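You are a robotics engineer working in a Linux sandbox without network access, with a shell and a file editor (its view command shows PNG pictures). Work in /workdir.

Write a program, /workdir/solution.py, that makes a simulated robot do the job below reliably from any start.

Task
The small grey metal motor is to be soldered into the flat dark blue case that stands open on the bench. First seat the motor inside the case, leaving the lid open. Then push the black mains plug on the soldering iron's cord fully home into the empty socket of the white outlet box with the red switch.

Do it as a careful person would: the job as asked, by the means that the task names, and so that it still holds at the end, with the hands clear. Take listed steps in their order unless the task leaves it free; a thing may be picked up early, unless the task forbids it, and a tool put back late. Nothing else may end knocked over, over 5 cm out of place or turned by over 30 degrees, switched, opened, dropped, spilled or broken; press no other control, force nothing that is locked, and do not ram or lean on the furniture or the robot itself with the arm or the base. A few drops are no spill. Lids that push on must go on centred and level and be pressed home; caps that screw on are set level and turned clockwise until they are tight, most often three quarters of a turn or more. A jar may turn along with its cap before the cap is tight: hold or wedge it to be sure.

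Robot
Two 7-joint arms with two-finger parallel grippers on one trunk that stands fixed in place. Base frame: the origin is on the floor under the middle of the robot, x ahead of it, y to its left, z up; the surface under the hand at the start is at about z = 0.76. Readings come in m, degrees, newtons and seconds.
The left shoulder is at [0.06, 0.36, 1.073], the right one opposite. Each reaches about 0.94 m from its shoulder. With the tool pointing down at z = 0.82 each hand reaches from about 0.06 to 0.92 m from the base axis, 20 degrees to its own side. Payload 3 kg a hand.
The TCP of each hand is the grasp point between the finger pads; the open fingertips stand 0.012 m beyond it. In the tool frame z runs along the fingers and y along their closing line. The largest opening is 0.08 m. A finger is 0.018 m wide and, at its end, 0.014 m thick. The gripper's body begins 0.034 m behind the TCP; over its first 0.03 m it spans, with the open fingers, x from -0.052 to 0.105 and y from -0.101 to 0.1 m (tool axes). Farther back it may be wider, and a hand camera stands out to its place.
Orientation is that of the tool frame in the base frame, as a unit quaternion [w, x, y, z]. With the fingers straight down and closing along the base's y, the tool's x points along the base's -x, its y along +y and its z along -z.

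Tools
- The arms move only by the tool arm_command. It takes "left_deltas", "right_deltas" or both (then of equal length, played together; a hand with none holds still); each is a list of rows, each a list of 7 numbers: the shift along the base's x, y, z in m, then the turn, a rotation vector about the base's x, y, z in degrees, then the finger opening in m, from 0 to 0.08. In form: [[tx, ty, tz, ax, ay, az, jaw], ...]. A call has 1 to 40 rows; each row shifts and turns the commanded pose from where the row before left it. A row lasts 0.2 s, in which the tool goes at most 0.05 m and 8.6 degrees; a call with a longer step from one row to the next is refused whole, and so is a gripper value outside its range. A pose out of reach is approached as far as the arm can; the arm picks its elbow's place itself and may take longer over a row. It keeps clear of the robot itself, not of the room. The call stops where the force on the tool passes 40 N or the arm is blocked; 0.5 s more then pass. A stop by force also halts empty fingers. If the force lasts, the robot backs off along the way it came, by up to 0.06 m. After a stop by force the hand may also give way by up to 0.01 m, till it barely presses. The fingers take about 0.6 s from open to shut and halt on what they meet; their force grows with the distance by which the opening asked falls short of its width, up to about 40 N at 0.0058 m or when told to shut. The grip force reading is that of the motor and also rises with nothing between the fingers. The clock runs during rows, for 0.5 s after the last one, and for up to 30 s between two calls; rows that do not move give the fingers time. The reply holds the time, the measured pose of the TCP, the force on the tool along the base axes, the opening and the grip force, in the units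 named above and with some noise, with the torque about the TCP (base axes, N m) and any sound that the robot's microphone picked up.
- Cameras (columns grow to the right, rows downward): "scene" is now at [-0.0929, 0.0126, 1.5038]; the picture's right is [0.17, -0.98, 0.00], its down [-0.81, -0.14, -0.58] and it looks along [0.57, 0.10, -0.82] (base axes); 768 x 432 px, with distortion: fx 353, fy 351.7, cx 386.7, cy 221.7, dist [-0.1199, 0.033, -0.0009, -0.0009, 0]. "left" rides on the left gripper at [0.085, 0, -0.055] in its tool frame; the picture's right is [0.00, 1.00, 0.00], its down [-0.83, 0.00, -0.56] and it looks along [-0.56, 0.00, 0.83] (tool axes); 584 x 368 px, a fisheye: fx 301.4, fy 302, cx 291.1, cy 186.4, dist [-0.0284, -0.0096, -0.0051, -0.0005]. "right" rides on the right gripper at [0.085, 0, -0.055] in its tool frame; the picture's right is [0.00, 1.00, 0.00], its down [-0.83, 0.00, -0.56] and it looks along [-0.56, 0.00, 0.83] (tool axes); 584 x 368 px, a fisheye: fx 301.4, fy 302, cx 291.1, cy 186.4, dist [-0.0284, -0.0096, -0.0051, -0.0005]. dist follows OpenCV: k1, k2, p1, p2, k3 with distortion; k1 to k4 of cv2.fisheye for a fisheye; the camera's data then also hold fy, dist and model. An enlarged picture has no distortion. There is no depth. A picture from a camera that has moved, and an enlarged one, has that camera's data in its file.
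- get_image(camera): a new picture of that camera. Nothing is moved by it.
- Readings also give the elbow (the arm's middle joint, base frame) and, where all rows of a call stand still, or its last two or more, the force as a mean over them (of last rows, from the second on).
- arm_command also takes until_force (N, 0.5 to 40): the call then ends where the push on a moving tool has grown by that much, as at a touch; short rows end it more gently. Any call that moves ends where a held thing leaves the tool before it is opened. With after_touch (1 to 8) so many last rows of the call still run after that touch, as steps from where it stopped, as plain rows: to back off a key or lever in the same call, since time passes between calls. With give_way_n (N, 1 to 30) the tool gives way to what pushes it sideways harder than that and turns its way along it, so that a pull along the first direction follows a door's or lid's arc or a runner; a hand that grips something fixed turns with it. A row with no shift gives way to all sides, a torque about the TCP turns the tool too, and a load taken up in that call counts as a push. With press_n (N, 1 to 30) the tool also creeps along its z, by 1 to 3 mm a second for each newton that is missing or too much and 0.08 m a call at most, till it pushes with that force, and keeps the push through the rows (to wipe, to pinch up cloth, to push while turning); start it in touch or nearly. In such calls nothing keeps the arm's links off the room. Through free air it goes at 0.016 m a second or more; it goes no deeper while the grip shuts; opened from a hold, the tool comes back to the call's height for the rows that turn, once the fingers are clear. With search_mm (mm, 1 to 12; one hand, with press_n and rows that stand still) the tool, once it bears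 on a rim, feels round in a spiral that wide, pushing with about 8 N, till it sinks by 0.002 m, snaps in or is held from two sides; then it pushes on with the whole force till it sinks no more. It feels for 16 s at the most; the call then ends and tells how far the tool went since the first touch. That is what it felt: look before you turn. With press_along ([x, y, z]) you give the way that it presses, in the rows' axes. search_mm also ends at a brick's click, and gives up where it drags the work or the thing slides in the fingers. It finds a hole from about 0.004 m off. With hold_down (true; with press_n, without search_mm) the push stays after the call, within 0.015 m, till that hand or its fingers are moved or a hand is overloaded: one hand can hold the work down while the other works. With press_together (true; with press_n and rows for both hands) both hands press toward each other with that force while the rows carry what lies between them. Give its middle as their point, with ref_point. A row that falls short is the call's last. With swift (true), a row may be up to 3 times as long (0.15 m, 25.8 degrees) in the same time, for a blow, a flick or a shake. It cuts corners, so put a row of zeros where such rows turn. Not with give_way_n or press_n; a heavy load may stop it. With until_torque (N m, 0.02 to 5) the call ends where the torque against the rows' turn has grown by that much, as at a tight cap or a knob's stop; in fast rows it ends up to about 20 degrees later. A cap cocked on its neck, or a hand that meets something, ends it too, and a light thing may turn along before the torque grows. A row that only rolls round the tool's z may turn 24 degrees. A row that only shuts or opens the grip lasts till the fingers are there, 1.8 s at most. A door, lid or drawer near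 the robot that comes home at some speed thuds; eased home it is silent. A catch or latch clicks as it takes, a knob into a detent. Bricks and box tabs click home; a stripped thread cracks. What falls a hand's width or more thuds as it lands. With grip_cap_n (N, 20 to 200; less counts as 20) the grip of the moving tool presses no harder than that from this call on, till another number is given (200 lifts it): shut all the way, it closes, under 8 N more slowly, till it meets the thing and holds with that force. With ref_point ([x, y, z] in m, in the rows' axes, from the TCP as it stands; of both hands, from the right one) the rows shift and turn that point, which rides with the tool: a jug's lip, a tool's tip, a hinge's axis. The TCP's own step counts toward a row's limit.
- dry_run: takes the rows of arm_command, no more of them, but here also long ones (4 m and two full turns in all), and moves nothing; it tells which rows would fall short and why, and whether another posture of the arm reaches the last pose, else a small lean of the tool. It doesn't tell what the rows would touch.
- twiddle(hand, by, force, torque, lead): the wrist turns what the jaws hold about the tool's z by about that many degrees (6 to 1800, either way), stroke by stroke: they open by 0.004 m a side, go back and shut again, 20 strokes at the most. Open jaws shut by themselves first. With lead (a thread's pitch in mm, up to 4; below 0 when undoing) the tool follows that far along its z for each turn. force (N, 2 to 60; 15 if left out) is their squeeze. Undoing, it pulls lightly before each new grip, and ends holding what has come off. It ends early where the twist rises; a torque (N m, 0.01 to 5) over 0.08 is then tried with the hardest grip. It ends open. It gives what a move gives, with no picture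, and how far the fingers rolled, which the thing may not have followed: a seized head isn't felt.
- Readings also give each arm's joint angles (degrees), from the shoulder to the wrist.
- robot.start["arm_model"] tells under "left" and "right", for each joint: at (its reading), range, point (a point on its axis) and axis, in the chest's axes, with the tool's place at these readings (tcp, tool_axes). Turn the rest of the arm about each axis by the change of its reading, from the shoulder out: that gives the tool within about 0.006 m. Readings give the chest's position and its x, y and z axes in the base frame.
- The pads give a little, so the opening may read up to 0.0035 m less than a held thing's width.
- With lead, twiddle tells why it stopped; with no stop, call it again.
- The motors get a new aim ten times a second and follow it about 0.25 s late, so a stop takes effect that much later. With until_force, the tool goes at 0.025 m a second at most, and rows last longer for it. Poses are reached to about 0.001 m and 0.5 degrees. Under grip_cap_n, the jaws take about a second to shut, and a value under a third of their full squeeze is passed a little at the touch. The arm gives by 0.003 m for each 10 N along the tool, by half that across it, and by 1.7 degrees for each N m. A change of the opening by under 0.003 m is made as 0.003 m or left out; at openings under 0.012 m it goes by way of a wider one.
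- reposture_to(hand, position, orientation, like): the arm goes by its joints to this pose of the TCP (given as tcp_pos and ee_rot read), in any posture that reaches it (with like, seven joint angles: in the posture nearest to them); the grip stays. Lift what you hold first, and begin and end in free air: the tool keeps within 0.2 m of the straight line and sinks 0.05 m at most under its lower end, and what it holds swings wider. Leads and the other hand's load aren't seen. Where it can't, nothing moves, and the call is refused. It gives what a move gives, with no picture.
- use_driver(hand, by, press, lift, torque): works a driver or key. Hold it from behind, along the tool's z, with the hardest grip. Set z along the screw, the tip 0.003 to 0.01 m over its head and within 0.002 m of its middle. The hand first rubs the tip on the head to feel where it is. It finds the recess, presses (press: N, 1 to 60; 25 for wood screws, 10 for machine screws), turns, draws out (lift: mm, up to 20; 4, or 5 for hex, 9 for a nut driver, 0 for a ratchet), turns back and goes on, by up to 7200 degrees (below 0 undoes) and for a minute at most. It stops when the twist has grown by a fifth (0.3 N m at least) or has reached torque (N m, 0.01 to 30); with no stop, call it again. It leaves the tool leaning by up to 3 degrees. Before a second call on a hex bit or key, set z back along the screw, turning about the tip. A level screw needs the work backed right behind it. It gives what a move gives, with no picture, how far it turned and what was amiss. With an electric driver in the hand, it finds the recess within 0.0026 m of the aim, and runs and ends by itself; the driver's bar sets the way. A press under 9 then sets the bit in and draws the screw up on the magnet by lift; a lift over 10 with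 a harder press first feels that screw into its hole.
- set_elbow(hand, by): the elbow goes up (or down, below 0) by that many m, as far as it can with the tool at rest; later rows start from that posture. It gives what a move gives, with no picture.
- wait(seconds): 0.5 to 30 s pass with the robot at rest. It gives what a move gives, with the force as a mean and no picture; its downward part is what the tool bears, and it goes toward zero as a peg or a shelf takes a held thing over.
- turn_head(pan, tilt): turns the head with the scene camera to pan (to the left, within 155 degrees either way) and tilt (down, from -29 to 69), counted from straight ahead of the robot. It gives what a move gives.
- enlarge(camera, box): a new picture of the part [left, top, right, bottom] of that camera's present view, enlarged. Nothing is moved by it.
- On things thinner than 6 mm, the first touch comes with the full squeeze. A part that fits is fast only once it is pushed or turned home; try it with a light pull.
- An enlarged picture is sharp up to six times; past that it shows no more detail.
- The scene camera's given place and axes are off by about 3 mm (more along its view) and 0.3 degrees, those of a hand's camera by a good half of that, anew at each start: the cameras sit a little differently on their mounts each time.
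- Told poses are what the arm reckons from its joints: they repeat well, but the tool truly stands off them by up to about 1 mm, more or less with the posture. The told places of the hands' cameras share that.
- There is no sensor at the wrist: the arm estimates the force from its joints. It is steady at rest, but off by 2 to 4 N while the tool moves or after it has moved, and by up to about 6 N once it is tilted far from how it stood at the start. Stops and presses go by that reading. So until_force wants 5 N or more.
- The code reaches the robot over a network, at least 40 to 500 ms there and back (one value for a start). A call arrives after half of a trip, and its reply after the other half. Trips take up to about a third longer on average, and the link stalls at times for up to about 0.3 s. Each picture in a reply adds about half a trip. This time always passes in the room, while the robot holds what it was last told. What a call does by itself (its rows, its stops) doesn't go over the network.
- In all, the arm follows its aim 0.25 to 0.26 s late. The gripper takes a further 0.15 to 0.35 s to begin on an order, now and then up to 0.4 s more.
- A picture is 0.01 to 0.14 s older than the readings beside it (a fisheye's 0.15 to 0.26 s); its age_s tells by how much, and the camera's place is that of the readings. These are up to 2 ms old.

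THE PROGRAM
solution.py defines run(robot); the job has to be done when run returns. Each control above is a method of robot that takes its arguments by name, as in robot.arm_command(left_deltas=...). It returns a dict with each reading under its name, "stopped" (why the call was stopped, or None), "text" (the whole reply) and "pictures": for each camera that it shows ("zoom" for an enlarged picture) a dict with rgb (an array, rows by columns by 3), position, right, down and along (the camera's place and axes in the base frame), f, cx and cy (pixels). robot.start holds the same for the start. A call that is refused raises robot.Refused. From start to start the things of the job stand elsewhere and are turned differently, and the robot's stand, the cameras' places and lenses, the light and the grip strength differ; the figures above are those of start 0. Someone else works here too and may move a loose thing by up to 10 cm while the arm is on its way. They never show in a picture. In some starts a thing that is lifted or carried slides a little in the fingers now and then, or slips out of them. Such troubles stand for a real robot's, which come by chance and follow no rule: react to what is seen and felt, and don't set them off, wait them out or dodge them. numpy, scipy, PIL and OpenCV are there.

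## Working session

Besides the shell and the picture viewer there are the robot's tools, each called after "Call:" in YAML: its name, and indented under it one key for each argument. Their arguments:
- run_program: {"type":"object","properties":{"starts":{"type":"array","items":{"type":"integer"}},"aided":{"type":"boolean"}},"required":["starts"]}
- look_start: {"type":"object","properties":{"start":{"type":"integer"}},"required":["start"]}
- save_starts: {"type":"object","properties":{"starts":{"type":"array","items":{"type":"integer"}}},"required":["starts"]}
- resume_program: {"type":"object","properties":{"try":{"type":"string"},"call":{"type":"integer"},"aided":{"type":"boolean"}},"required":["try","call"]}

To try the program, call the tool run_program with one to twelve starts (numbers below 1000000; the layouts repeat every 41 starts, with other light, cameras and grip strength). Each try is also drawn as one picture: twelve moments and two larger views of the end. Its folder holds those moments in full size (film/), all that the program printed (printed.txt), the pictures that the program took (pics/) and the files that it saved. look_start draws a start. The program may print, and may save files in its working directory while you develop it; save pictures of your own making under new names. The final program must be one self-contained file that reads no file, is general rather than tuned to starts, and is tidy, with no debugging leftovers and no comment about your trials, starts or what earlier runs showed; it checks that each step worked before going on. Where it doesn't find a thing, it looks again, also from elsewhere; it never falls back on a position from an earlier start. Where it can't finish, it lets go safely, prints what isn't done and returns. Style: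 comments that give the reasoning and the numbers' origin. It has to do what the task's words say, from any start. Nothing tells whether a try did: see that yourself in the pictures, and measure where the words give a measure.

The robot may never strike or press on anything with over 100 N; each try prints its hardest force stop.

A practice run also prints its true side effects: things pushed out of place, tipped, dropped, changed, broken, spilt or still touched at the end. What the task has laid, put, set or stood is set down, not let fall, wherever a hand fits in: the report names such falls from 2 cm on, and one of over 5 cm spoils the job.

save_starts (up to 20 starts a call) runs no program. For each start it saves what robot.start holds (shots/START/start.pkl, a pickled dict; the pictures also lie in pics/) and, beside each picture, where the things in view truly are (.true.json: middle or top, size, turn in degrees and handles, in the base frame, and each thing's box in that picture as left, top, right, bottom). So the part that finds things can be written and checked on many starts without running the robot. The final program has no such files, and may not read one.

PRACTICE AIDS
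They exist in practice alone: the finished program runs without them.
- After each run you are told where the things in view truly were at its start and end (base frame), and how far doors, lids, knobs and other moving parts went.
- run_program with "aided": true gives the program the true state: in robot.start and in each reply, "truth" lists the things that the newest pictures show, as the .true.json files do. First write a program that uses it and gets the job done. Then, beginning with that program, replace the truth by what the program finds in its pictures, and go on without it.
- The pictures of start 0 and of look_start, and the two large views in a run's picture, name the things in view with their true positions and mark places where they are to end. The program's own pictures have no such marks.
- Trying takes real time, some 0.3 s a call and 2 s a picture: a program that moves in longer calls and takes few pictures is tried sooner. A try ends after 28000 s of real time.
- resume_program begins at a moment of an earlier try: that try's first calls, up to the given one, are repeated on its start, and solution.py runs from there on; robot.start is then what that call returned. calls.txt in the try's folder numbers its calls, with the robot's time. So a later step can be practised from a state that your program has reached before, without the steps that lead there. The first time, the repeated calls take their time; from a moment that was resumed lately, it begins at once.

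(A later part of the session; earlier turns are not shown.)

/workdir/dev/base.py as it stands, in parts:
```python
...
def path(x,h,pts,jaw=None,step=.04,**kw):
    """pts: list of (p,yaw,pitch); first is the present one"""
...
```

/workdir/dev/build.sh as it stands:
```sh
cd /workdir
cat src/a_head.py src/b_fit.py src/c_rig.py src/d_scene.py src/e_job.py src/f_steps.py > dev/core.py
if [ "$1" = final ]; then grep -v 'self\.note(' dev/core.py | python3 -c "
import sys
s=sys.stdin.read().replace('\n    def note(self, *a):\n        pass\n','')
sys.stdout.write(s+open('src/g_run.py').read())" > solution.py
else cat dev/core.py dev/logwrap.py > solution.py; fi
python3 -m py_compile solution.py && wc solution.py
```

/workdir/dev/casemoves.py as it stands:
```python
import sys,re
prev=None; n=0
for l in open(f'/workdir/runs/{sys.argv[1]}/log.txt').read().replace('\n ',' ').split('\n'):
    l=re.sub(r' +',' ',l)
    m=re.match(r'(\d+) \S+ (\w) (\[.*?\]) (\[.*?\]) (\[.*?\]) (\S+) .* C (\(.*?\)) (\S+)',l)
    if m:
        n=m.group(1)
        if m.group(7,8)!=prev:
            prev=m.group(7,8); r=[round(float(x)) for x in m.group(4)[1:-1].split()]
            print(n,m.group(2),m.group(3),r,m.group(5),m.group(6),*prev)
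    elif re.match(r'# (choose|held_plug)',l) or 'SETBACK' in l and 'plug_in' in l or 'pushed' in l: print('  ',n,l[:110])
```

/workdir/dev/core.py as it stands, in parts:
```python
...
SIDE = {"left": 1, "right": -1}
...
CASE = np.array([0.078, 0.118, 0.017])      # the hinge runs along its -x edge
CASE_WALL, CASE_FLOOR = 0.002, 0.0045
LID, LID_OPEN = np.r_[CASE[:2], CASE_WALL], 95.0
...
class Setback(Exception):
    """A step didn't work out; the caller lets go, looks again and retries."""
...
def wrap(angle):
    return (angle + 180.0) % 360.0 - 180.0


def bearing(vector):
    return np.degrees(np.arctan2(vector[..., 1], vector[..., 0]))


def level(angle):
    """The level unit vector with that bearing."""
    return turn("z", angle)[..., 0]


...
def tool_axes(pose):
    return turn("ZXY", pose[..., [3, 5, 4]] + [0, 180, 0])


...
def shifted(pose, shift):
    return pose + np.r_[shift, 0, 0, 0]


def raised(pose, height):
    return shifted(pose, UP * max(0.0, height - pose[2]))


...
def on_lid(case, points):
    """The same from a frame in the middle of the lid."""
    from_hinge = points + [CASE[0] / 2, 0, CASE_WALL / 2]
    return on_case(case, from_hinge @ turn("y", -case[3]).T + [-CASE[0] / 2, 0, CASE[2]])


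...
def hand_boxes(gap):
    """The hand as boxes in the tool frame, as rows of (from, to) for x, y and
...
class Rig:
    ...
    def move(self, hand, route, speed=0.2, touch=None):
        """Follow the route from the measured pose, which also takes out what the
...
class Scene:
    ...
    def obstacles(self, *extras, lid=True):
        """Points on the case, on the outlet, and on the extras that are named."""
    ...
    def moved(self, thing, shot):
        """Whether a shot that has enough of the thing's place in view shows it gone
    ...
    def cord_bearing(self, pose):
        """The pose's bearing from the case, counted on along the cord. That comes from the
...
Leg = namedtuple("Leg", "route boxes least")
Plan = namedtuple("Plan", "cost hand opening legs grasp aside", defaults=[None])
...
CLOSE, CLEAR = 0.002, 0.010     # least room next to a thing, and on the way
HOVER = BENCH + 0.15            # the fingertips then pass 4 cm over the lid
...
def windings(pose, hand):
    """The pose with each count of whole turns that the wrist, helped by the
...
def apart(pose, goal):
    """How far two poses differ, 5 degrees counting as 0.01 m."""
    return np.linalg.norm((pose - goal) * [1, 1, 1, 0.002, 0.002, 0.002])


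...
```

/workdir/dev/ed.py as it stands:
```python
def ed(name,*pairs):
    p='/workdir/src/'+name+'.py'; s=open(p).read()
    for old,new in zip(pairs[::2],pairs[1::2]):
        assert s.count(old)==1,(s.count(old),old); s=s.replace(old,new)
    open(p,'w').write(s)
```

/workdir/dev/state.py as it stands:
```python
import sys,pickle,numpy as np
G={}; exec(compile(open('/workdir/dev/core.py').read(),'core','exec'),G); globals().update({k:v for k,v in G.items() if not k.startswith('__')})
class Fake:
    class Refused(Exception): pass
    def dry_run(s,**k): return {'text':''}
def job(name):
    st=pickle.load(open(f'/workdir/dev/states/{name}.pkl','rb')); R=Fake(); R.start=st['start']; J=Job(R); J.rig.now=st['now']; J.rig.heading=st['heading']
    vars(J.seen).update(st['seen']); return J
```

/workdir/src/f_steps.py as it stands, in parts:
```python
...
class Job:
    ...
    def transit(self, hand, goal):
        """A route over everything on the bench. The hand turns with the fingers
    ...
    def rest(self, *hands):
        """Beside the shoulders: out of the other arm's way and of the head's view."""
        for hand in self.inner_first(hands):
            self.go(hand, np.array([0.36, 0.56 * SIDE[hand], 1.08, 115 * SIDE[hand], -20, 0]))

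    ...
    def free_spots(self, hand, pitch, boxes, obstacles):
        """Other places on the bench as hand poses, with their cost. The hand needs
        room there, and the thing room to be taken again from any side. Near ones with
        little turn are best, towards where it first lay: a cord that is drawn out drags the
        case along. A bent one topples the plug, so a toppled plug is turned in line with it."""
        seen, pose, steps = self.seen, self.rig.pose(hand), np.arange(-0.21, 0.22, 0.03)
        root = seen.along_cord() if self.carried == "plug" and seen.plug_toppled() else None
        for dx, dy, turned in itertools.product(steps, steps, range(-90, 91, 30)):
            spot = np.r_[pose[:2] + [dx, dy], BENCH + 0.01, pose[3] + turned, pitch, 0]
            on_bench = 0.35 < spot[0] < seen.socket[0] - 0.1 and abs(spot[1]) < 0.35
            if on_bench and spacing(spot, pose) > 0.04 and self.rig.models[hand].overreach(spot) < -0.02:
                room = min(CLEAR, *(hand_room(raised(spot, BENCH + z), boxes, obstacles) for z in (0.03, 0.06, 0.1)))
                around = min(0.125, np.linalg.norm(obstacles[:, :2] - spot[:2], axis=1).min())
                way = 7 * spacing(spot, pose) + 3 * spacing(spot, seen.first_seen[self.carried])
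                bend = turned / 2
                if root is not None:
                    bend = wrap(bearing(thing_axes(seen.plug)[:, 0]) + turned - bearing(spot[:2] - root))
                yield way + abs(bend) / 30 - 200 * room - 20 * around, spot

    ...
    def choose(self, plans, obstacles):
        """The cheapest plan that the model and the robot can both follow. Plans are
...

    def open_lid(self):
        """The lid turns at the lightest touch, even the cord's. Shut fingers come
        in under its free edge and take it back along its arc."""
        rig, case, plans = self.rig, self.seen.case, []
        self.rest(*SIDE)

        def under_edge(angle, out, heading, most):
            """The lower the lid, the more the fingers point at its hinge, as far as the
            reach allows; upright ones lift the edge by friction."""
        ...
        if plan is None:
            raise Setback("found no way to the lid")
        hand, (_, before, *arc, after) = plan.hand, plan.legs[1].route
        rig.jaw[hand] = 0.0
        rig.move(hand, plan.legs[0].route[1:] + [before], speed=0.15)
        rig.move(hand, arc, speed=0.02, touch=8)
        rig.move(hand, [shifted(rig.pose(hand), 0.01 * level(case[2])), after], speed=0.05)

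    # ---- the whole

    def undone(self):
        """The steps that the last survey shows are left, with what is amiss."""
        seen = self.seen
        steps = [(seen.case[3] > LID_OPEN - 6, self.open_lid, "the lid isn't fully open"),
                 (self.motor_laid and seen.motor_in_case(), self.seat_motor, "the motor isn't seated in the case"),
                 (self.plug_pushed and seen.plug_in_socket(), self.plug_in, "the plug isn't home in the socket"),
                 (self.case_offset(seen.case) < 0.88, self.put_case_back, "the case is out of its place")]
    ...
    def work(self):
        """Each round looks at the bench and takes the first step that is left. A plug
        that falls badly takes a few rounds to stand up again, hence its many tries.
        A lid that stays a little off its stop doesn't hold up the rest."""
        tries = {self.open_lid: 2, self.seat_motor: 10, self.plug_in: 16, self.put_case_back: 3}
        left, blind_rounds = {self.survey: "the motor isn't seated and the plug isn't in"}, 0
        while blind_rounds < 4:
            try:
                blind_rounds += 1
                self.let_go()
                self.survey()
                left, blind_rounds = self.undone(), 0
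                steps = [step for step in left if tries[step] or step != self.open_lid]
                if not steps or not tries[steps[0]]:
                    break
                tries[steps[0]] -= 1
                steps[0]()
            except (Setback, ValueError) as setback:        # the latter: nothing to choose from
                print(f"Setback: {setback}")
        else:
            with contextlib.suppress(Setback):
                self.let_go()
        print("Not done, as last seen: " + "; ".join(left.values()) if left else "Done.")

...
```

Call:
run_program:
  starts: [34,75,157,198,15,21]
  aided: true

```text
start 34: the program ran to its end; ended at 301 s after 211 calls; force stops 0; side effects: none; picture: runs/037_start34/film.png
truly, at the start (base frame, m): small motor middle [0.475, 0.347, 0.77], turned -59.0 degrees; flat bit case middle [0.751, 0.132, 0.768], turned -64.0 degrees; soldering iron plug middle [0.644, 0.173, 0.781], turned 26.0 degrees; socket middle [0.935, 0.09, 0.79], turned -90.0 degrees; blue bottle cap middle [0.8, -0.245, 0.871], turned -90.0 degrees; white solvent dish middle [0.64, -0.24, 0.777], turned -90.0 degrees; steel parts dish middle [0.72, -0.13, 0.77], turned -90.0 degrees; alcohol bottle middle [0.8, -0.245, 0.818], turned -90.0 degrees; large screwdriver middle [0.76, 0.385, 0.771], turned -15.0 degrees; soldering iron cord middle [0.677, 0.321, 0.767]; spliced stiff wire middle [0.822, -0.144, 0.763], turned -82.0 degrees; wire nippers middle [0.758, 0.437, 0.767], turned 5.0 degrees; nipper handle middle [0.766, 0.39, 0.778], turned to 29.8 degrees (shut 0.0, open 30.0); bit case lid middle [0.732, 0.171, 0.816], turned to 95.0 degrees (shut 0.0, open 95.0); small screwdriver middle [0.783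, 0.342, 0.767], turned -18.0 degrees; test lamp middle [0.89, -0.095, 0.784], turned -85.0 degrees
truly, at the end (base frame, m): small motor middle [0.765, 0.156, 0.775], turned -94.0 degrees; flat bit case middle [0.753, 0.163, 0.768], turned -76.0 degrees; soldering iron plug middle [0.935, 0.09, 0.804], turned -90.0 degrees; socket middle [0.935, 0.09, 0.79], turned -90.0 degrees; blue bottle cap middle [0.8, -0.245, 0.871], turned -90.0 degrees; bit case lid middle [0.743, 0.203, 0.816], turned to 91.2 degrees (shut 0.0, open 95.0); soldering iron cord middle [0.71, 0.322, 0.771]; steel parts dish middle [0.72, -0.13, 0.77], turned -90.0 degrees; large screwdriver middle [0.76, 0.385, 0.771], turned -15.0 degrees; white solvent dish middle [0.64, -0.24, 0.777], turned -90.0 degrees; alcohol bottle middle [0.8, -0.245, 0.818], turned -90.0 degrees; nipper handle middle [0.766, 0.39, 0.778], turned to 29.8 degrees (shut 0.0, open 30.0); small screwdriver middle [0.783, 0.342, 0.767], turned -18.0 degrees; spliced stiff wire middle [0.822, -0.144, 0.763], turned -82.0 degrees; wire nippers middle [0.758, 0.437, 0.767], turned 5.0 degrees; red test probe middle [0.82, 0.418, 0.77], turned -138.0 degrees
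truly, parts that move: nipper handle turns from 0 (shut) to 30 (open) degrees: 29.8 at the start, 29.8 to 29.8 on the way, 29.8 at the end; bit case lid turns from 0 (shut) to 95 (open) degrees: 95 at the start, 91 to 95 on the way, 91.2 at the end; iron temperature wheel turns from -125 (shut) to 125 (open) degrees: 25 at the start, 25 to 25 on the way, 25 at the end; tweezer leaf turns from 0 (shut) to 3 (open) degrees: 3.2 at the start, 3.2 to 3.2 on the way, 3.2 at the end; bench outlet switch turns from -12 (shut) to 12 (open) degrees: -12 at the start, -12 to -12 on the way, -12 at the end; stand solder reel turns from -720 (shut) to 720 (open) degrees: 0 at the start, 0 to 0 on the way, 0 at the end; salvage drawer slides from 0 (shut) to 105 (open) mm: 0 at the start, 0 to 0 on the way, 0 at the end; sleeves drawer slides from 0 (shut) to 105 (open) mm: 0 at the start, 0 to 0 on the way, 0 at the end
pushed 0.804 True; Done.

start 75: the program ran to its end; ended at 414 s after 248 calls; force stops 0; side effects: none; picture: runs/037_start75/film.png
truly, at the start (base frame, m): small motor middle [0.475, 0.347, 0.77], turned -59.0 degrees; flat bit case middle [0.751, 0.132, 0.768], turned -64.0 degrees; soldering iron plug middle [0.644, 0.173, 0.781], turned 26.0 degrees; socket middle [0.935, 0.09, 0.79], turned -90.0 degrees; blue bottle cap middle [0.8, -0.245, 0.871], turned -90.0 degrees; white solvent dish middle [0.64, -0.24, 0.777], turned -90.0 degrees; steel parts dish middle [0.72, -0.13, 0.77], turned -90.0 degrees; large screwdriver middle [0.76, 0.385, 0.771], turned -15.0 degrees; alcohol bottle middle [0.8, -0.245, 0.818], turned -90.0 degrees; soldering iron cord middle [0.677, 0.321, 0.767]; spliced stiff wire middle [0.822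, -0.144, 0.763], turned -82.0 degrees; wire nippers middle [0.758, 0.437, 0.767], turned 5.0 degrees; bit case lid middle [0.732, 0.171, 0.816], turned to 95.0 degrees (shut 0.0, open 95.0); nipper handle middle [0.766, 0.39, 0.778], turned to 29.8 degrees (shut 0.0, open 30.0); iron temperature wheel middle [0.674, 0.646, 0.778], turned to 25.0 degrees (shut -125.0, open 125.0); black meter lead middle [0.723, 0.581, 0.763]
truly, at the end (base frame, m): small motor middle [0.762, 0.143, 0.774], turned 81.0 degrees; flat bit case middle [0.722, 0.142, 0.768], turned -69.0 degrees; soldering iron plug middle [0.935, 0.09, 0.804], turned -90.0 degrees; socket middle [0.935, 0.09, 0.79], turned -90.0 degrees; blue bottle cap middle [0.8, -0.245, 0.871], turned -90.0 degrees; soldering iron cord middle [0.697, 0.309, 0.772]; steel parts dish middle [0.72, -0.13, 0.77], turned -90.0 degrees; large screwdriver middle [0.76, 0.385, 0.771], turned -15.0 degrees; white solvent dish middle [0.64, -0.24, 0.777], turned -90.0 degrees; alcohol bottle middle [0.8, -0.245, 0.818], turned -90.0 degrees; nipper handle middle [0.766, 0.39, 0.778], turned to 29.8 degrees (shut 0.0, open 30.0); small screwdriver middle [0.783, 0.342, 0.767], turned -18.0 degrees; bit case lid middle [0.722, 0.143, 0.785], turned to 9.7 degrees (shut 0.0, open 95.0); spliced stiff wire middle [0.822, -0.144, 0.763], turned -82.0 degrees; wire nippers middle [0.758, 0.437, 0.767], turned 5.0 degrees; red test probe middle [0.82, 0.418, 0.77], turned -138.0 degrees
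truly, parts that move: bit case lid turns from 0 (shut) to 95 (open) degrees: 95 at the start, 9.7 to 95 on the way, 9.7 at the end; nipper handle turns from 0 (shut) to 30 (open) degrees: 29.8 at the start, 29.8 to 29.8 on the way, 29.8 at the end; iron temperature wheel turns from -125 (shut) to 125 (open) degrees: 25 at the start, 25 to 25 on the way, 25 at the end; tweezer leaf turns from 0 (shut) to 3 (open) degrees: 3.2 at the start, 3.2 to 3.2 on the way, 3.2 at the end; bench outlet switch turns from -12 (shut) to 12 (open) degrees: -12 at the start, -12 to -12 on the way, -12 at the end; stand solder reel turns from -720 (shut) to 720 (open) degrees: 0 at the start, 0 to 0 on the way, 0 at the end; salvage drawer slides from 0 (shut) to 105 (open) mm: 0 at the start, 0 to 0 on the way, 0 at the end; sleeves drawer slides from 0 (shut) to 105 (open) mm: 0 at the start, 0 to 0 on the way, 0 at the end
Setback: the motor isn't where it was
Setback: found no way to the lid
Setback: found no way to the lid
pushed 0.804 True; Not done, as last seen: the lid isn't fully open

start 157: the program ran to its end; ended at 423 s after 251 calls; force stops 0; side effects: plastic case was pushed out of place; picture: runs/037_start157/film.png
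truly, at the start (base frame, m): small motor middle [0.475, 0.347, 0.77], turned -59.0 degrees; flat bit case middle [0.751, 0.132, 0.768], turned -64.0 degrees; soldering iron plug middle [0.644, 0.173, 0.781], turned 26.0 degrees; socket middle [0.935, 0.09, 0.79], turned -90.0 degrees; blue bottle cap middle [0.8, -0.245, 0.871], turned -90.0 degrees; white solvent dish middle [0.64, -0.24, 0.777], turned -90.0 degrees; steel parts dish middle [0.72, -0.13, 0.77], turned -90.0 degrees; alcohol bottle middle [0.8, -0.245, 0.818], turned -90.0 degrees; spliced stiff wire middle [0.822, -0.144, 0.763], turned -82.0 degrees; soldering iron cord middle [0.677, 0.321, 0.767]; large screwdriver middle [0.76, 0.385, 0.771], turned -15.0 degrees; bit case lid middle [0.732, 0.171, 0.816], turned to 95.0 degrees (shut 0.0, open 95.0); test lamp middle [0.89, -0.095, 0.784], turned -85.0 degrees
truly, at the end (base frame, m): small motor middle [0.725, 0.15, 0.774], turned -81.0 degrees; flat bit case middle [0.703, 0.157, 0.768], turned -91.0 degrees; soldering iron plug middle [0.935, 0.09, 0.804], turned -90.0 degrees; socket middle [0.935, 0.09, 0.79], turned -90.0 degrees; blue bottle cap middle [0.8, -0.245, 0.871], turned -90.0 degrees; soldering iron cord middle [0.698, 0.307, 0.771]; steel parts dish middle [0.72, -0.13, 0.77], turned -90.0 degrees; large screwdriver middle [0.76, 0.385, 0.771], turned -15.0 degrees; bit case lid middle [0.703, 0.158, 0.789], turned to 15.7 degrees (shut 0.0, open 95.0); white solvent dish middle [0.64, -0.24, 0.777], turned -90.0 degrees; nipper handle middle [0.766, 0.39, 0.778], turned to 29.8 degrees (shut 0.0, open 30.0); alcohol bottle middle [0.8, -0.245, 0.818], turned -90.0 degrees; small screwdriver middle [0.783, 0.342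, 0.767], turned -18.0 degrees; wire nippers middle [0.758, 0.437, 0.767], turned 5.0 degrees; spliced stiff wire middle [0.822, -0.144, 0.763], turned -82.0 degrees; red test probe middle [0.82, 0.418, 0.77], turned -138.0 degrees
truly, parts that move: bit case lid turns from 0 (shut) to 95 (open) degrees: 95 at the start, 15.7 to 95 on the way, 15.7 at the end; iron temperature wheel turns from -125 (shut) to 125 (open) degrees: 25 at the start, 25 to 25 on the way, 25 at the end; nipper handle turns from 0 (shut) to 30 (open) degrees: 29.8 at the start, 29.8 to 29.8 on the way, 29.8 at the end; tweezer leaf turns from 0 (shut) to 3 (open) degrees: 3.2 at the start, 3.2 to 3.2 on the way, 3.2 at the end; bench outlet switch turns from -12 (shut) to 12 (open) degrees: -12 at the start, -12 to -12 on the way, -12 at the end; stand solder reel turns from -720 (shut) to 720 (open) degrees: 0 at the start, 0 to 0 on the way, 0 at the end; cells drawer slides from 0 (shut) to 105 (open) mm: 0 at the start, 0 to 0 on the way, 0 at the end; salvage drawer slides from 0 (shut) to 105 (open) mm: 0 at the start, 0 to 0 on the way, 0 at the end
Setback: found no way to the lid
Setback: found no way to the lid
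Setback: stopped in row 4 (left hand): the held thing left the tool; the commanded pose is now the measured one
pushed 0.804 True; Setback: found no way to put the case back
Setback: found no way to put the case back
Setback: found no way to put the case back
Not done, as last seen: the lid isn't fully open; the case is out of its place

start 198: the program ran to its end; ended at 414 s after 234 calls; force stops 0; side effects: none; picture: runs/037_start198/film.png
truly, at the start (base frame, m): small motor middle [0.475, 0.347, 0.77], turned -59.0 degrees; flat bit case middle [0.751, 0.132, 0.768], turned -64.0 degrees; soldering iron plug middle [0.644, 0.173, 0.781], turned 26.0 degrees; socket middle [0.935, 0.09, 0.79], turned -90.0 degrees; blue bottle cap middle [0.8, -0.245, 0.871], turned -90.0 degrees; steel parts dish middle [0.72, -0.13, 0.77], turned -90.0 degrees; large screwdriver middle [0.76, 0.385, 0.771], turned -15.0 degrees; white solvent dish middle [0.64, -0.24, 0.777], turned -90.0 degrees; alcohol bottle middle [0.8, -0.245, 0.818], turned -90.0 degrees; soldering iron cord middle [0.677, 0.321, 0.767]; spliced stiff wire middle [0.822, -0.144, 0.763], turned -82.0 degrees; wire nippers middle [0.758, 0.437, 0.767], turned 5.0 degrees; nipper handle middle [0.766, 0.39, 0.778], turned to 29.8 degrees (shut 0.0, open 30.0); test lamp middle [0.89, -0.095, 0.784], turned -85.0 degrees; bit case lid middle [0.732, 0.171, 0.816], turned to 95.0 degrees (shut 0.0, open 95.0); iron temperature wheel middle [0.674, 0.646, 0.778], turned to 25.0 degrees (shut -125.0, open 125.0)
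truly, at the end (base frame, m): flat bit case middle [0.719, 0.14, 0.768], turned -71.0 degrees; soldering iron plug middle [0.935, 0.09, 0.804], turned -90.0 degrees; socket middle [0.935, 0.09, 0.79], turned -90.0 degrees; blue bottle cap middle [0.8, -0.245, 0.871], turned -90.0 degrees; soldering iron cord middle [0.699, 0.306, 0.77]; steel parts dish middle [0.72, -0.13, 0.77], turned -90.0 degrees; large screwdriver middle [0.76, 0.385, 0.771], turned -15.0 degrees; white solvent dish middle [0.64, -0.24, 0.777], turned -90.0 degrees; nipper handle middle [0.766, 0.39, 0.778], turned to 29.8 degrees (shut 0.0, open 30.0); alcohol bottle middle [0.8, -0.245, 0.818], turned -90.0 degrees; small screwdriver middle [0.783, 0.342, 0.767], turned -18.0 degrees; bit case lid middle [0.719, 0.142, 0.788], turned to 13.9 degrees (shut 0.0, open 95.0); wire nippers middle [0.758, 0.437, 0.767], turned 5.0 degrees; spliced stiff wire middle [0.822, -0.144, 0.763], turned -82.0 degrees; red test probe middle [0.82, 0.418, 0.77], turned -138.0 degrees; old toothbrush middle [0.843, 0.404, 0.767], turned -37.0 degrees
truly, parts that move: nipper handle turns from 0 (shut) to 30 (open) degrees: 29.8 at the start, 29.8 to 29.8 on the way, 29.8 at the end; bit case lid turns from 0 (shut) to 95 (open) degrees: 95 at the start, 13.9 to 95 on the way, 13.9 at the end; iron temperature wheel turns from -125 (shut) to 125 (open) degrees: 25 at the start, 25 to 25 on the way, 25 at the end; tweezer leaf turns from 0 (shut) to 3 (open) degrees: 3.2 at the start, 3.2 to 3.2 on the way, 3.2 at the end; bench outlet switch turns from -12 (shut) to 12 (open) degrees: -12 at the start, -12 to -12 on the way, -12 at the end; stand solder reel turns from -720 (shut) to 720 (open) degrees: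 0 at the start, 0 to 0 on the way, 0 at the end; cells drawer slides from 0 (shut) to 105 (open) mm: 0 at the start, 0 to 0 on the way, 0 at the end; salvage drawer slides from 0 (shut) to 105 (open) mm: 0 at the start, 0 to 0 on the way, 0 at the end
Setback: the motor isn't where it was
Setback: stopped in row 5 (left hand): the held thing left the tool; the commanded pose is now the measured one
Setback: found no way to the lid
Setback: found no way to the lid
pushed 0.804 True; Not done, as last seen: the lid isn't fully open

start 15: the program ran to its end; ended at 436 s after 369 calls; force stops 1, the hardest at 44 N; side effects: none; picture: runs/037_start15/film.png
truly, at the start (base frame, m): small motor middle [0.348, 0.189, 0.77], turned -104.0 degrees; flat bit case middle [0.645, -0.104, 0.768], turned -119.0 degrees; soldering iron plug middle [0.718, 0.007, 0.781], turned 126.0 degrees; socket middle [0.885, -0.06, 0.79], turned -90.0 degrees; large screwdriver middle [0.71, 0.235, 0.771], turned -15.0 degrees; blue bottle cap middle [0.75, -0.395, 0.871], turned -90.0 degrees; soldering iron cord middle [0.613, 0.194, 0.764]; nipper handle middle [0.715, 0.24, 0.778], turned to 29.8 degrees (shut 0.0, open 30.0); wire nippers middle [0.708, 0.287, 0.767], turned 5.0 degrees; alcohol bottle middle [0.75, -0.395, 0.818], turned -90.0 degrees; white solvent dish middle [0.59, -0.39, 0.777], turned -90.0 degrees; small screwdriver middle [0.733, 0.192, 0.767], turned -18.0 degrees; steel parts dish middle [0.67, -0.28, 0.77], turned -90.0 degrees; black meter lead middle [0.673, 0.431, 0.763]; black test probe middle [0.759, 0.339, 0.766], turned 10.0 degrees; red test probe middle [0.77, 0.268, 0.77], turned -137.0 degrees
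truly, at the end (base frame, m): small motor middle [0.643, -0.112, 0.775], turned -119.0 degrees; flat bit case middle [0.645, -0.104, 0.768], turned -119.0 degrees; soldering iron plug middle [0.885, -0.06, 0.804], turned -90.0 degrees; socket middle [0.885, -0.06, 0.79], turned -90.0 degrees; blue bottle cap middle [0.75, -0.395, 0.871], turned -90.0 degrees; soldering iron cord middle [0.643, 0.17, 0.77]; steel parts dish middle [0.67, -0.28, 0.77], turned -90.0 degrees; large screwdriver middle [0.71, 0.235, 0.771], turned -15.0 degrees; white solvent dish middle [0.59, -0.39, 0.777], turned -90.0 degrees; nipper handle middle [0.715, 0.24, 0.778], turned to 29.8 degrees (shut 0.0, open 30.0); alcohol bottle middle [0.75, -0.395, 0.818], turned -90.0 degrees; small screwdriver middle [0.733, 0.192, 0.767], turned -18.0 degrees; bit case lid middle [0.666, -0.066, 0.816], turned to 95.0 degrees (shut 0.0, open 95.0); spliced stiff wire middle [0.772, -0.294, 0.763], turned -82.0 degrees; wire nippers middle [0.708, 0.287, 0.767], turned 5.0 degrees; red test probe middle [0.77, 0.268, 0.77], turned -138.0 degrees
truly, parts that move: nipper handle turns from 0 (shut) to 30 (open) degrees: 29.8 at the start, 29.8 to 29.8 on the way, 29.8 at the end; bit case lid turns from 0 (shut) to 95 (open) degrees: 95 at the start, 95 to 95 on the way, 95 at the end; iron temperature wheel turns from -125 (shut) to 125 (open) degrees: 25 at the start, 25 to 25 on the way, 25 at the end; bench outlet switch turns from -12 (shut) to 12 (open) degrees: -12 at the start, -12 to -12 on the way, -12 at the end; tweezer leaf turns from 0 (shut) to 3 (open) degrees: 3.2 at the start, 3.2 to 3.2 on the way, 3.2 at the end; stand solder reel turns from -720 (shut) to 720 (open) degrees: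 0 at the start, 0 to 0 on the way, 0 at the end; parts box lid turns from 0 (shut) to 110 (open) degrees: 91 at the start, 91 to 91 on the way, 91 at the end
Setback: stopped in row 4 (left hand): the held thing left the tool; the commanded pose is now the measured one
Setback: stopped in row 6 (right hand): the held thing left the tool; the commanded pose is now the measured one
Setback: the fingers didn't close on the plug as they should
pushed 0.804 True; Done.

start 21: the program ran to its end; ended at 270 s after 212 calls; force stops 0; side effects: none; picture: runs/037_start21/film.png
truly, at the start (base frame, m): small motor middle [0.698, 0.089, 0.771], turned 115.0 degrees; flat bit case middle [0.694, -0.017, 0.768], turned -146.0 degrees; soldering iron plug middle [0.654, 0.091, 0.781], turned -17.0 degrees; socket middle [0.885, 0.04, 0.79], turned -90.0 degrees; blue bottle cap middle [0.75, -0.295, 0.871], turned -90.0 degrees; soldering iron cord middle [0.595, 0.283, 0.764]; large screwdriver middle [0.71, 0.335, 0.771], turned -15.0 degrees; white solvent dish middle [0.59, -0.29, 0.777], turned -90.0 degrees; alcohol bottle middle [0.75, -0.295, 0.818], turned -90.0 degrees; steel parts dish middle [0.67, -0.18, 0.77], turned -90.0 degrees; nipper handle middle [0.715, 0.34, 0.778], turned to 29.8 degrees (shut 0.0, open 30.0); small screwdriver middle [0.733, 0.292, 0.767], turned -18.0 degrees; wire nippers middle [0.708, 0.387, 0.767], turned 5.0 degrees; spliced stiff wire middle [0.772, -0.194, 0.763], turned -82.0 degrees; bit case lid middle [0.73, 0.008, 0.816], turned to 95.0 degrees (shut 0.0, open 95.0); test lamp middle [0.84, -0.145, 0.784], turned -85.0 degrees
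truly, at the end (base frame, m): small motor middle [0.695, -0.017, 0.775], turned -62.0 degrees; flat bit case middle [0.694, -0.017, 0.768], turned -146.0 degrees; soldering iron plug middle [0.885, 0.04, 0.804], turned -90.0 degrees; socket middle [0.885, 0.04, 0.79], turned -90.0 degrees; blue bottle cap middle [0.75, -0.295, 0.871], turned -90.0 degrees; soldering iron cord middle [0.647, 0.285, 0.766]; steel parts dish middle [0.67, -0.18, 0.77], turned -90.0 degrees; large screwdriver middle [0.71, 0.335, 0.771], turned -15.0 degrees; white solvent dish middle [0.59, -0.29, 0.777], turned -90.0 degrees; nipper handle middle [0.715, 0.34, 0.778], turned to 29.8 degrees (shut 0.0, open 30.0); alcohol bottle middle [0.75, -0.295, 0.818], turned -90.0 degrees; small screwdriver middle [0.733, 0.292, 0.767], turned -18.0 degrees; bit case lid middle [0.73, 0.008, 0.816], turned to 95.0 degrees (shut 0.0, open 95.0); spliced stiff wire middle [0.772, -0.194, 0.763], turned -82.0 degrees; wire nippers middle [0.708, 0.387, 0.767], turned 5.0 degrees; red test probe middle [0.77, 0.368, 0.77], turned -137.0 degrees
truly, parts that move: nipper handle turns from 0 (shut) to 30 (open) degrees: 29.8 at the start, 29.8 to 29.8 on the way, 29.8 at the end; bit case lid turns from 0 (shut) to 95 (open) degrees: 95 at the start, 95 to 95 on the way, 95 at the end; tweezer leaf turns from 0 (shut) to 3 (open) degrees: 3.2 at the start, 3.2 to 3.2 on the way, 3.2 at the end; iron temperature wheel turns from -125 (shut) to 125 (open) degrees: 25 at the start, 25 to 25 on the way, 25 at the end; bench outlet switch turns from -12 (shut) to 12 (open) degrees: -12 at the start, -12 to -12 on the way, -12 at the end; stand solder reel turns from -720 (shut) to 720 (open) degrees: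 0 at the start, 0 to 0 on the way, 0 at the end; salvage drawer slides from 0 (shut) to 105 (open) mm: 0 at the start, 0 to 0 on the way, 0 at the end; cells drawer slides from 0 (shut) to 105 (open) mm: 0 at the start, 0 to 0 on the way, 0 at the end
Setback: stopped in row 5 (left hand): the held thing left the tool; the commanded pose is now the measured one
Setback: stopped in row 6 (left hand): the held thing left the tool; the commanded pose is now the measured one
pushed 0.804 True; Done.
```

```bash
cd /workdir; for r in 75 157 198; do echo == $r; python3 dev/casemoves.py 037_start$r | awk '$1>60' | cut -c1-125; done; grep -E "best_fit case|choose none" runs/037_start75/log.txt | cut -c1-140
```

```text
== 75
   63 # choose left 2.96 0.04 [102. -20.] [271. -20.] aside None 13.6s
78 l [0.7537 0.1244 0.7792] [271, -20, 0] [-1. -0.6 1.2] 0.0315 ([0.75, 0.132, 0.768], -64.0) 95.0
   97 # choose left 3.35 0.056 [-62. 15.] [-62. 15.] aside 15 0.4s
   99 # choose left 3.22 0.056 [-62. 15.] [-62. 15.] aside 15 0.4s
108 l [0.618 0.1984 0.8767] [-62, 15, 0] [ 0.7 -1. -0.5] 0.034 ([0.73, 0.138, 0.768], -67.0) 95.0
   108 # choose left -3.87 0.0 False [-62. 15.] aside None 0.1s
110 l [0.5888 0.2279 0.8197] [-62, 15, 0] [0.7 0.1 1.2] 0.034 ([0.73, 0.138, 0.768], -67.0) 94.3
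111 l [0.5891 0.2275 0.795 ] [-62, 15, 0] [ 0.9 -0.6 -1.9] 0.034 ([0.73, 0.138, 0.768], -67.0) 32.0
112 l [0.5882 0.2274 0.7948] [-62, 15, 0] [ 0.3 0.2 -2.7] 0.0469 ([0.729, 0.139, 0.768], -68.0) 12.2
   128 # choose none 0.2s
   143 # choose none 0.2s
   158 # choose left 0.85 0.05 [117. 44.] [-0. 49.] aside None 0.7s
   160 # choose left 0.73 0.05 [117. 44.] [-0. 49.] aside None 0.5s
168 l [0.6007 0.212 0.7945] [117, 44, -1] [-3.7 -0.9 2. ] 0.0333 ([0.729, 0.139, 0.768], -68.0) 11.3
169 l [0.6006 0.2111 0.8836] [117, 44, -1] [-2.6 -2. 1. ] 0.0333 ([0.722, 0.142, 0.768], -69.0) 17.6
170 l [0.868 0.0889 0.8904] [0, 49, 0] [ 0.6 -0.3 0.5] 0.0333 ([0.722, 0.142, 0.768], -69.0) 10.0
   174 # held_plug tips [-15.0, 1.1, 38.7] pitch 40.0 socket [-0.7, -1.6, -1.9] yaw 0.1 0.5s
   189 # held_plug tips [-18.1, 1.2, 37.0] pitch 44.3 socket [-0.7, -1.6, -1.9] yaw 0.1 0.6s
218 l [0.9188 0.0893 0.8427] [0, 44, 0] [ 1.2 -0.5 1.4] 0.0331 ([0.722, 0.142, 0.768], -69.0) 9.9
   220 # held_plug tips [-25.6, 1.5, 34.9] pitch 55.3 socket [-0.9, -1.6, -2.0] yaw 0.1 0.6s
235 l [0.9201 0.0906 0.8217] [0, 57, 0] [0.6 0.7 9.3] 0.0331 ([0.722, 0.142, 0.768], -69.0) 9.8
236 l [0.92 0.0906 0.8216] [0, 57, 0] [ 1.4 -0.8 0. ] 0.0462 ([0.722, 0.142, 0.768], -69.0) 9.7
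== 157
   63 # choose left 3.39 0.056 [-65. 15.] [-65. 15.] aside 15 0.3s
   65 # choose left 3.23 0.056 [-65. 15.] [-65. 15.] aside 15 0.4s
74 l [0.6214 0.203 0.8762] [-65, 15, 0] [ 0.4 -2.2 -0.7] 0.0341 ([0.727, 0.137, 0.768], -70.0) 95.0
   74 # choose left -3.83 0.0 False [-65. 15.] aside None 0.1s
76 l [0.5919 0.2319 0.8206] [-65, 15, 0] [ 0.3 -0.9 0.1] 0.0341 ([0.727, 0.137, 0.768], -70.0) 94.2
77 l [0.592 0.2323 0.7938] [-65, 15, 0] [ 0.3 -0.6 0.5] 0.0341 ([0.727, 0.137, 0.768], -70.0) 34.1
78 l [0.592 0.2323 0.7938] [-65, 15, 0] [-0.1 -0.6 0.4] 0.047 ([0.727, 0.137, 0.768], -70.0) 17.8
   94 # choose none 0.2s
   109 # choose none 0.3s
   124 # choose left 0.84 0.05 [114. 44.] [ 0. 49.] aside None 0.6s
   126 # choose left 0.72 0.05 [114. 44.] [ 0. 49.] aside None 0.5s
134 l [0.603 0.2137 0.7938] [114, 43, -1] [ 2.2 0.4 -1. ] 0.0334 ([0.727, 0.137, 0.768], -70.0) 17.7
   135 # plug_in [] SETBACK stopped in row 4 (left hand): the held thing left the tool; the commanded pose is now the
   153 # choose left 0.68 0.05 [105. 49.] [ 0. 49.] aside None 0.6s
   155 # choose left 0.56 0.05 [105. 48.] [ 0. 49.] aside None 0.5s
164 l [0.5897 0.2438 0.877 ] [106, 48, 2] [ 2.2 -0.4 -2.6] 0.0334 ([0.703, 0.157, 0.768], -91.0) 18.0
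165 l [0.8685 0.091 0.8899] [0, 49, 0] [-0.9 -1.5 1.4] 0.0334 ([0.703, 0.157, 0.768], -91.0) 15.7
   169 # held_plug tips [-18.4, -0.2, 35.5] pitch 48.0 socket [1.0, 0.9, -0.3] yaw 0.3 0.6s
   210 # choose none 0.0s
   225 # choose none 0.0s
   240 # choose none 0.0s
== 198
   61 # choose left 1.55 0.04 [ 49. -10.] [-64. -10.] aside None 6.7s
   90 # choose left 1.75 0.04 [46. 15.] [116. 15.] aside None 7.6s
   92 # choose left 1.67 0.04 [45. 15.] [116. 15.] aside None 6.9s
106 l [0.7517 0.1319 0.7802] [116, 15, 0] [ 0.9 -0.1 -0.1] 0.0198 ([0.751, 0.131, 0.768], -64.0) 95.0
107 l [0.7517 0.1319 0.7805] [116, 15, 0] [ 1. -0.1 0.3] 0.0315 ([0.748, 0.13, 0.768], -64.0) 95.0
   126 # choose left 3.36 0.056 [-67. 15.] [-67. 15.] aside 15 0.3s
   128 # choose left 3.22 0.056 [-67. 15.] [-67. 15.] aside 15 0.3s
137 l [0.6215 0.2016 0.8767] [-67, 15, 0] [ 1.6 -0.2 0.5] 0.034 ([0.728, 0.136, 0.768], -68.0) 95.0
   137 # choose left -3.82 0.0 False [-67. 15.] aside None 0.1s
139 l [0.5917 0.2316 0.8195] [-67, 15, 0] [ 0.9 -1.2 1.4] 0.034 ([0.728, 0.136, 0.768], -68.0) 94.5
140 l [0.5916 0.2318 0.7936] [-67, 15, 0] [2.6 0.8 2.3] 0.034 ([0.724, 0.138, 0.768], -69.0) 15.5
141 l [0.5916 0.2318 0.7936] [-67, 15, 0] [2.3 0.8 1.8] 0.0469 ([0.724, 0.138, 0.768], -69.0) 14.1
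   157 # choose none 0.2s
   172 # choose none 0.2s
   187 # choose left 0.70 0.05 [111. 48.] [-0. 45.] aside None 0.6s
   189 # choose left 0.57 0.05 [111. 48.] [-0. 45.] aside None 0.4s
198 l [0.5969 0.2153 0.8836] [112, 48, -1] [ 1.3 0. -0.4] 0.0331 ([0.719, 0.14, 0.768], -71.0) 19.9
199 l [0.8658 0.0919 0.8899] [0, 45, 0] [2.3 0. 1.9] 0.0331 ([0.719, 0.14, 0.768], -71.0) 14.0
   203 # held_plug tips [-18.6, -3.7, 34.5] pitch 47.2 socket [-0.1, 3.0, -1.8] yaw 0.0 0.5s
214 l [0.922 0.0901 0.8296] [0, 48, 0] [-1.9 4.2 7.3] 0.0331 ([0.719, 0.14, 0.768], -71.0) 13.9
# best_fit case at [0.752, 0.132, 296.134] match 0.84 seen 1.566 n3 err [1.5, -0.2] yaw 0.1 lid 94.6/95.0 2.0s
# best_fit case at [0.753, 0.132, 296.074] match 0.83 seen 1.566 n3 err [1.6, -0.1] yaw 0.1 lid 94.5/95.0 2.2s
# best_fit case at [0.752, 0.132, 296.099] match 0.83 seen 1.566 n3 err [1.8, -0.4] yaw 0.1 lid 94.6/95.0 1.9s
# best_fit case at [0.731, 0.138, 292.277] match 0.98 seen 1.152 n3 err [1.9, -0.8] yaw 0.3 lid 11.1/12.2 2.0s
# choose none 0.2s
# best_fit case at [0.731, 0.138, 292.276] match 0.98 seen 1.158 n3 err [1.7, -0.8] yaw 0.3 lid 11.1/12.2 2.0s
# choose none 0.2s
# best_fit case at [0.731, 0.138, 292.244] match 0.98 seen 1.158 n3 err [1.7, -1.3] yaw 0.2 lid 11.1/12.2 1.9s
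# best_fit case at [0.724, 0.142, 290.731] match 0.98 seen 1.146 n3 err [2.5, -0.2] yaw -0.3 lid 8.5/9.7 1.9s
```

```bash
cd /workdir; python3 - <<'E'
import sys; sys.path.insert(0,'/workdir/dev')
from ed import ed
s=open('/workdir/src/f_steps.py').read()
a=s.index('    def open_lid('); b=s.index('    # ---- the whole')
s=s[:a]+'''    def under_lid(self, angle, heading, most_lean, press, out=0.0):
        """The pose at which the face of the shut fingers presses so far into the lid's free edge.
        The lower the lid, the more they point at its hinge, as far as the reach allows; upright
        ones lift the edge by friction. A lid that rests on the motor gapes by 14 mm, which lets
        the fingertips in by 7 mm only."""
        case = np.r_[self.seen.case[:3], angle]
        way = -np.cos(np.radians(heading - case[2]))        # 1 with the hand's camera over the hinge
        pose = np.r_[0, 0, 0, heading, max(way * np.clip(80 - angle, 0, most_lean), -30), 0]
        face, _, along = tool_axes(pose).T
        pose[:3] = on_lid(case, np.array([CASE[0] / 2 + out, 0, -CASE_WALL / 2]))
        return shifted(pose, along * (np.interp(angle, (10, 40), (0.007, 0.012)) - 0.009) + way * face * (press - 0.009))

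    def open_lid(self):
        """The lid turns at the lightest touch, even the cord's. Shut fingers come in
        under its free edge and take it back along its arc; they may brush the rim."""
        rig, case, plans = self.rig, self.seen.case, []
        self.rest(*SIDE)
        for hand, aside, lean in itertools.product(SIDE, (180, 0), (50, 35, 15)):
            for heading in [pose[3] for pose in windings(np.r_[0, 0, 0, case[2] + aside, 0, 0], hand)]:
                angles, presses = np.linspace(case[3], LID_OPEN, 7), (-0.001, 0.002, 0.002, 0.002, 0.002, 0.001, 0)
                arc = [self.under_lid(angle, heading, lean, press) for angle, press in zip(angles, presses)]
                before = self.under_lid(case[3], heading, lean, -0.004, 0.03)
                after = self.under_lid(LID_OPEN - 10, heading, lean, 0, 0.05)
                there = self.transit(hand, raised(before, HOVER))
                legs = [Leg(there, hand_boxes(0), CLEAR),
                        Leg([there[-1], before, *arc, after], hand_boxes(0), -CLOSE)]
                plans.append(Plan(0.3 * (aside == 0) - lean / 25 + apart(there[0], there[-1]), hand, 0.0, legs, None))
        plan = self.choose(plans, self.seen.obstacles("plug", "clutter", lid=False))
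        plan = plan or self.choose(plans, self.seen.obstacles("plug", lid=False))
        if plan is None:
            raise Setback("found no way to the lid")
        hand, (_, before, *arc, after) = plan.hand, plan.legs[1].route
        rig.jaw[hand] = 0.0
        rig.move(hand, plan.legs[0].route[1:] + [before, before], speed=0.15)
        rig.move(hand, arc, speed=0.02, touch=8)
        rig.move(hand, [shifted(rig.pose(hand), 0.01 * level(case[2])), after], speed=0.05)

'''+s[b:]
open('/workdir/src/f_steps.py','w').write(s)
ed('f_steps','''        case along. A bent one topples the plug, so a toppled plug is turned in line with it."""
''','''        case along. A bent one topples the plug, so a toppled plug is turned in line with it.
        One that is wound round the case would shut the lid if it were wound further."""
''','''        for dx, dy, turned in itertools.product(steps, steps, range(-90, 91, 30)):
''','''        wound = self.carried == "plug" and seen.cord_bearing(pose) < -135
        for dx, dy, turned in itertools.product(steps, steps, range(-90, 91, 30)):
''','''                bend = turned / 2
''','''                way -= wound * wrap(bearing(spot[:2] - seen.case[:2]) - bearing(pose[:2] - seen.case[:2])) / 70
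                bend = turned / 2
''','''                tries[steps[0]] -= 1
''','''                tries[self.open_lid] += steps[0] == self.plug_in and not tries[self.open_lid]
                tries[steps[0]] -= 1
''','''        A lid that stays a little off its stop doesn't hold up the rest."""''','''        A lid that won't stay open doesn't hold up the rest; it gets another try once the cord has moved."""''')
E
awk 'length>120' src/*.py; bash dev/build.sh
cat > /tmp/c.py <<'E'
import sys,os,time; sys.path.insert(0,'/workdir/dev')
from state import *
class Stop(Exception): pass
names=sorted((n[:-4] for n in os.listdir('/workdir/dev/states') if n.startswith('p_')),key=lambda n:int(n.split('start')[1])%41)
for n in names:
    out=[]
    for ang in (10,30,70):
        J=job(n); J.seen.case=np.r_[J.seen.case[:3],ang]; J.rest=lambda *a:None
        def mv(hand,route,*a,**k): out.append((hand[0],round(route[-1][3]),round(route[-1][4]))); raise Stop
        J.rig.move=mv
        try: J.open_lid()
        except Stop: pass
        except Setback: out.append(None)
    print(int(n.split('start')[1])%41,out,end=' | ')
E
python3 /tmp/c.py; sed -n 110,116p runs/037_start75/calls.txt;  sed -n 116,130p runs/037_start75/calls.txt | tr '\n' ';'
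```

```text
        return shifted(pose, along * (np.interp(angle, (10, 40), (0.007, 0.012)) - 0.009) + way * face * (press - 0.009))
  1894  12277 101491 solution.py
0 [('r', -273, 50), ('l', 87, 50), ('l', 87, 10)] | 1 [('l', 18, 50), ('l', 18, 50), ('l', 18, 10)] | 2 [('r', -5, -30), ('r', -5, -30), ('r', -185, 10)] | 4 [('r', -46, -30), ('r', -226, 50), ('r', -226, 10)] | 5 [('l', 279, 50), ('l', 279, 50), ('l', 279, 10)] | 6 [('l', 235, 50), ('l', 235, 50), ('r', -125, 10)] | 7 [('l', -65, 50), ('l', -65, 50), ('l', -65, 10)] | 9 [None, None, ('l', 193, 10)] | 10 [('r', -263, 15), ('r', -263, 50), ('l', 97, 10)] | 11 [('l', 269, -30), ('l', 89, 50), ('l', 89, 10)] | 12 [('l', 247, 50), ('l', 247, 50), ('r', -113, 10)] | 13 [('l', 64, -30), ('l', 244, 50), ('l', 244, 10)] | 14 [('r', -128, -30), ('r', 52, 50), ('r', 52, 10)] | 15 [('r', -119, -30), ('r', 61, 50), ('r', 61, 10)] | 16 [('r', -52, -30), ('r', -232, 50), ('l', 128, 10)] | 17 [('r', -193, -30), ('r', -13, 50), ('r', -13, 10)] | 18 [('l', 3, 50), ('l', 3, 50), ('l', 3, 10)] | 19 [('r', 64, 50), ('r', -296, 50), ('r', 64, 10)] | 20 [('l', 264, 50), ('l', 264, 50), ('l', 264, 10)] | 21 [('r', -146, -30), ('l', 34, 50), ('l', 34, 10)] | 22 [('r', -124, -30), ('r', 56, 50), ('r', 56, 10)] | 23 [None, None, ('l', 246, 10)] | 24 [('l', 149, 15), ('l', 149, 15), ('l', 149, 10)] | 25 [('l', 62, 50), ('l', 62, 50), ('l', 62, 10)] | 26 [('l', 16, -30), ('l', 16, -30), ('r', -164, 10)] | 27 [('l', 47, 50), ('l', 47, 50), ('l', 47, 10)] | 28 [('l', 20, 50), ('r', -160, -30), ('r', 20, 10)] | 29 [('l', 259, 50), ('l', 259, 50), ('r', -101, 10)] | 34 [None, None, ('l', 116, 10)] | 34 [None, None, ('l', 116, 10)] | 34 [None, None, ('l', 116, 10)] | 38 [('r', -221, 15), ('r', -221, 15), ('l', 139, 10)] | 110 224.4 s arm_command
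111 226.8 s arm_command
112 227.8 s arm_command
113 230.1 s arm_command
114 230.2 s dry_run
115 236.6 s arm_command
116 236.7 s dry_run
116 236.7 s dry_run;117 240.9 s arm_command;118 241.1 s get_image;119 241.3 s get_image;120 241.5 s get_image;121 241.8 s enlarge;122 244.1 s enlarge;123 244.4 s enlarge;124 244.6 s enlarge;125 246.9 s dry_run;126 250.5 s arm_command;127 250.7 s dry_run;128 254.9 s arm_command;129 255.2 s dry_run;130 258.8 s arm_command;
```

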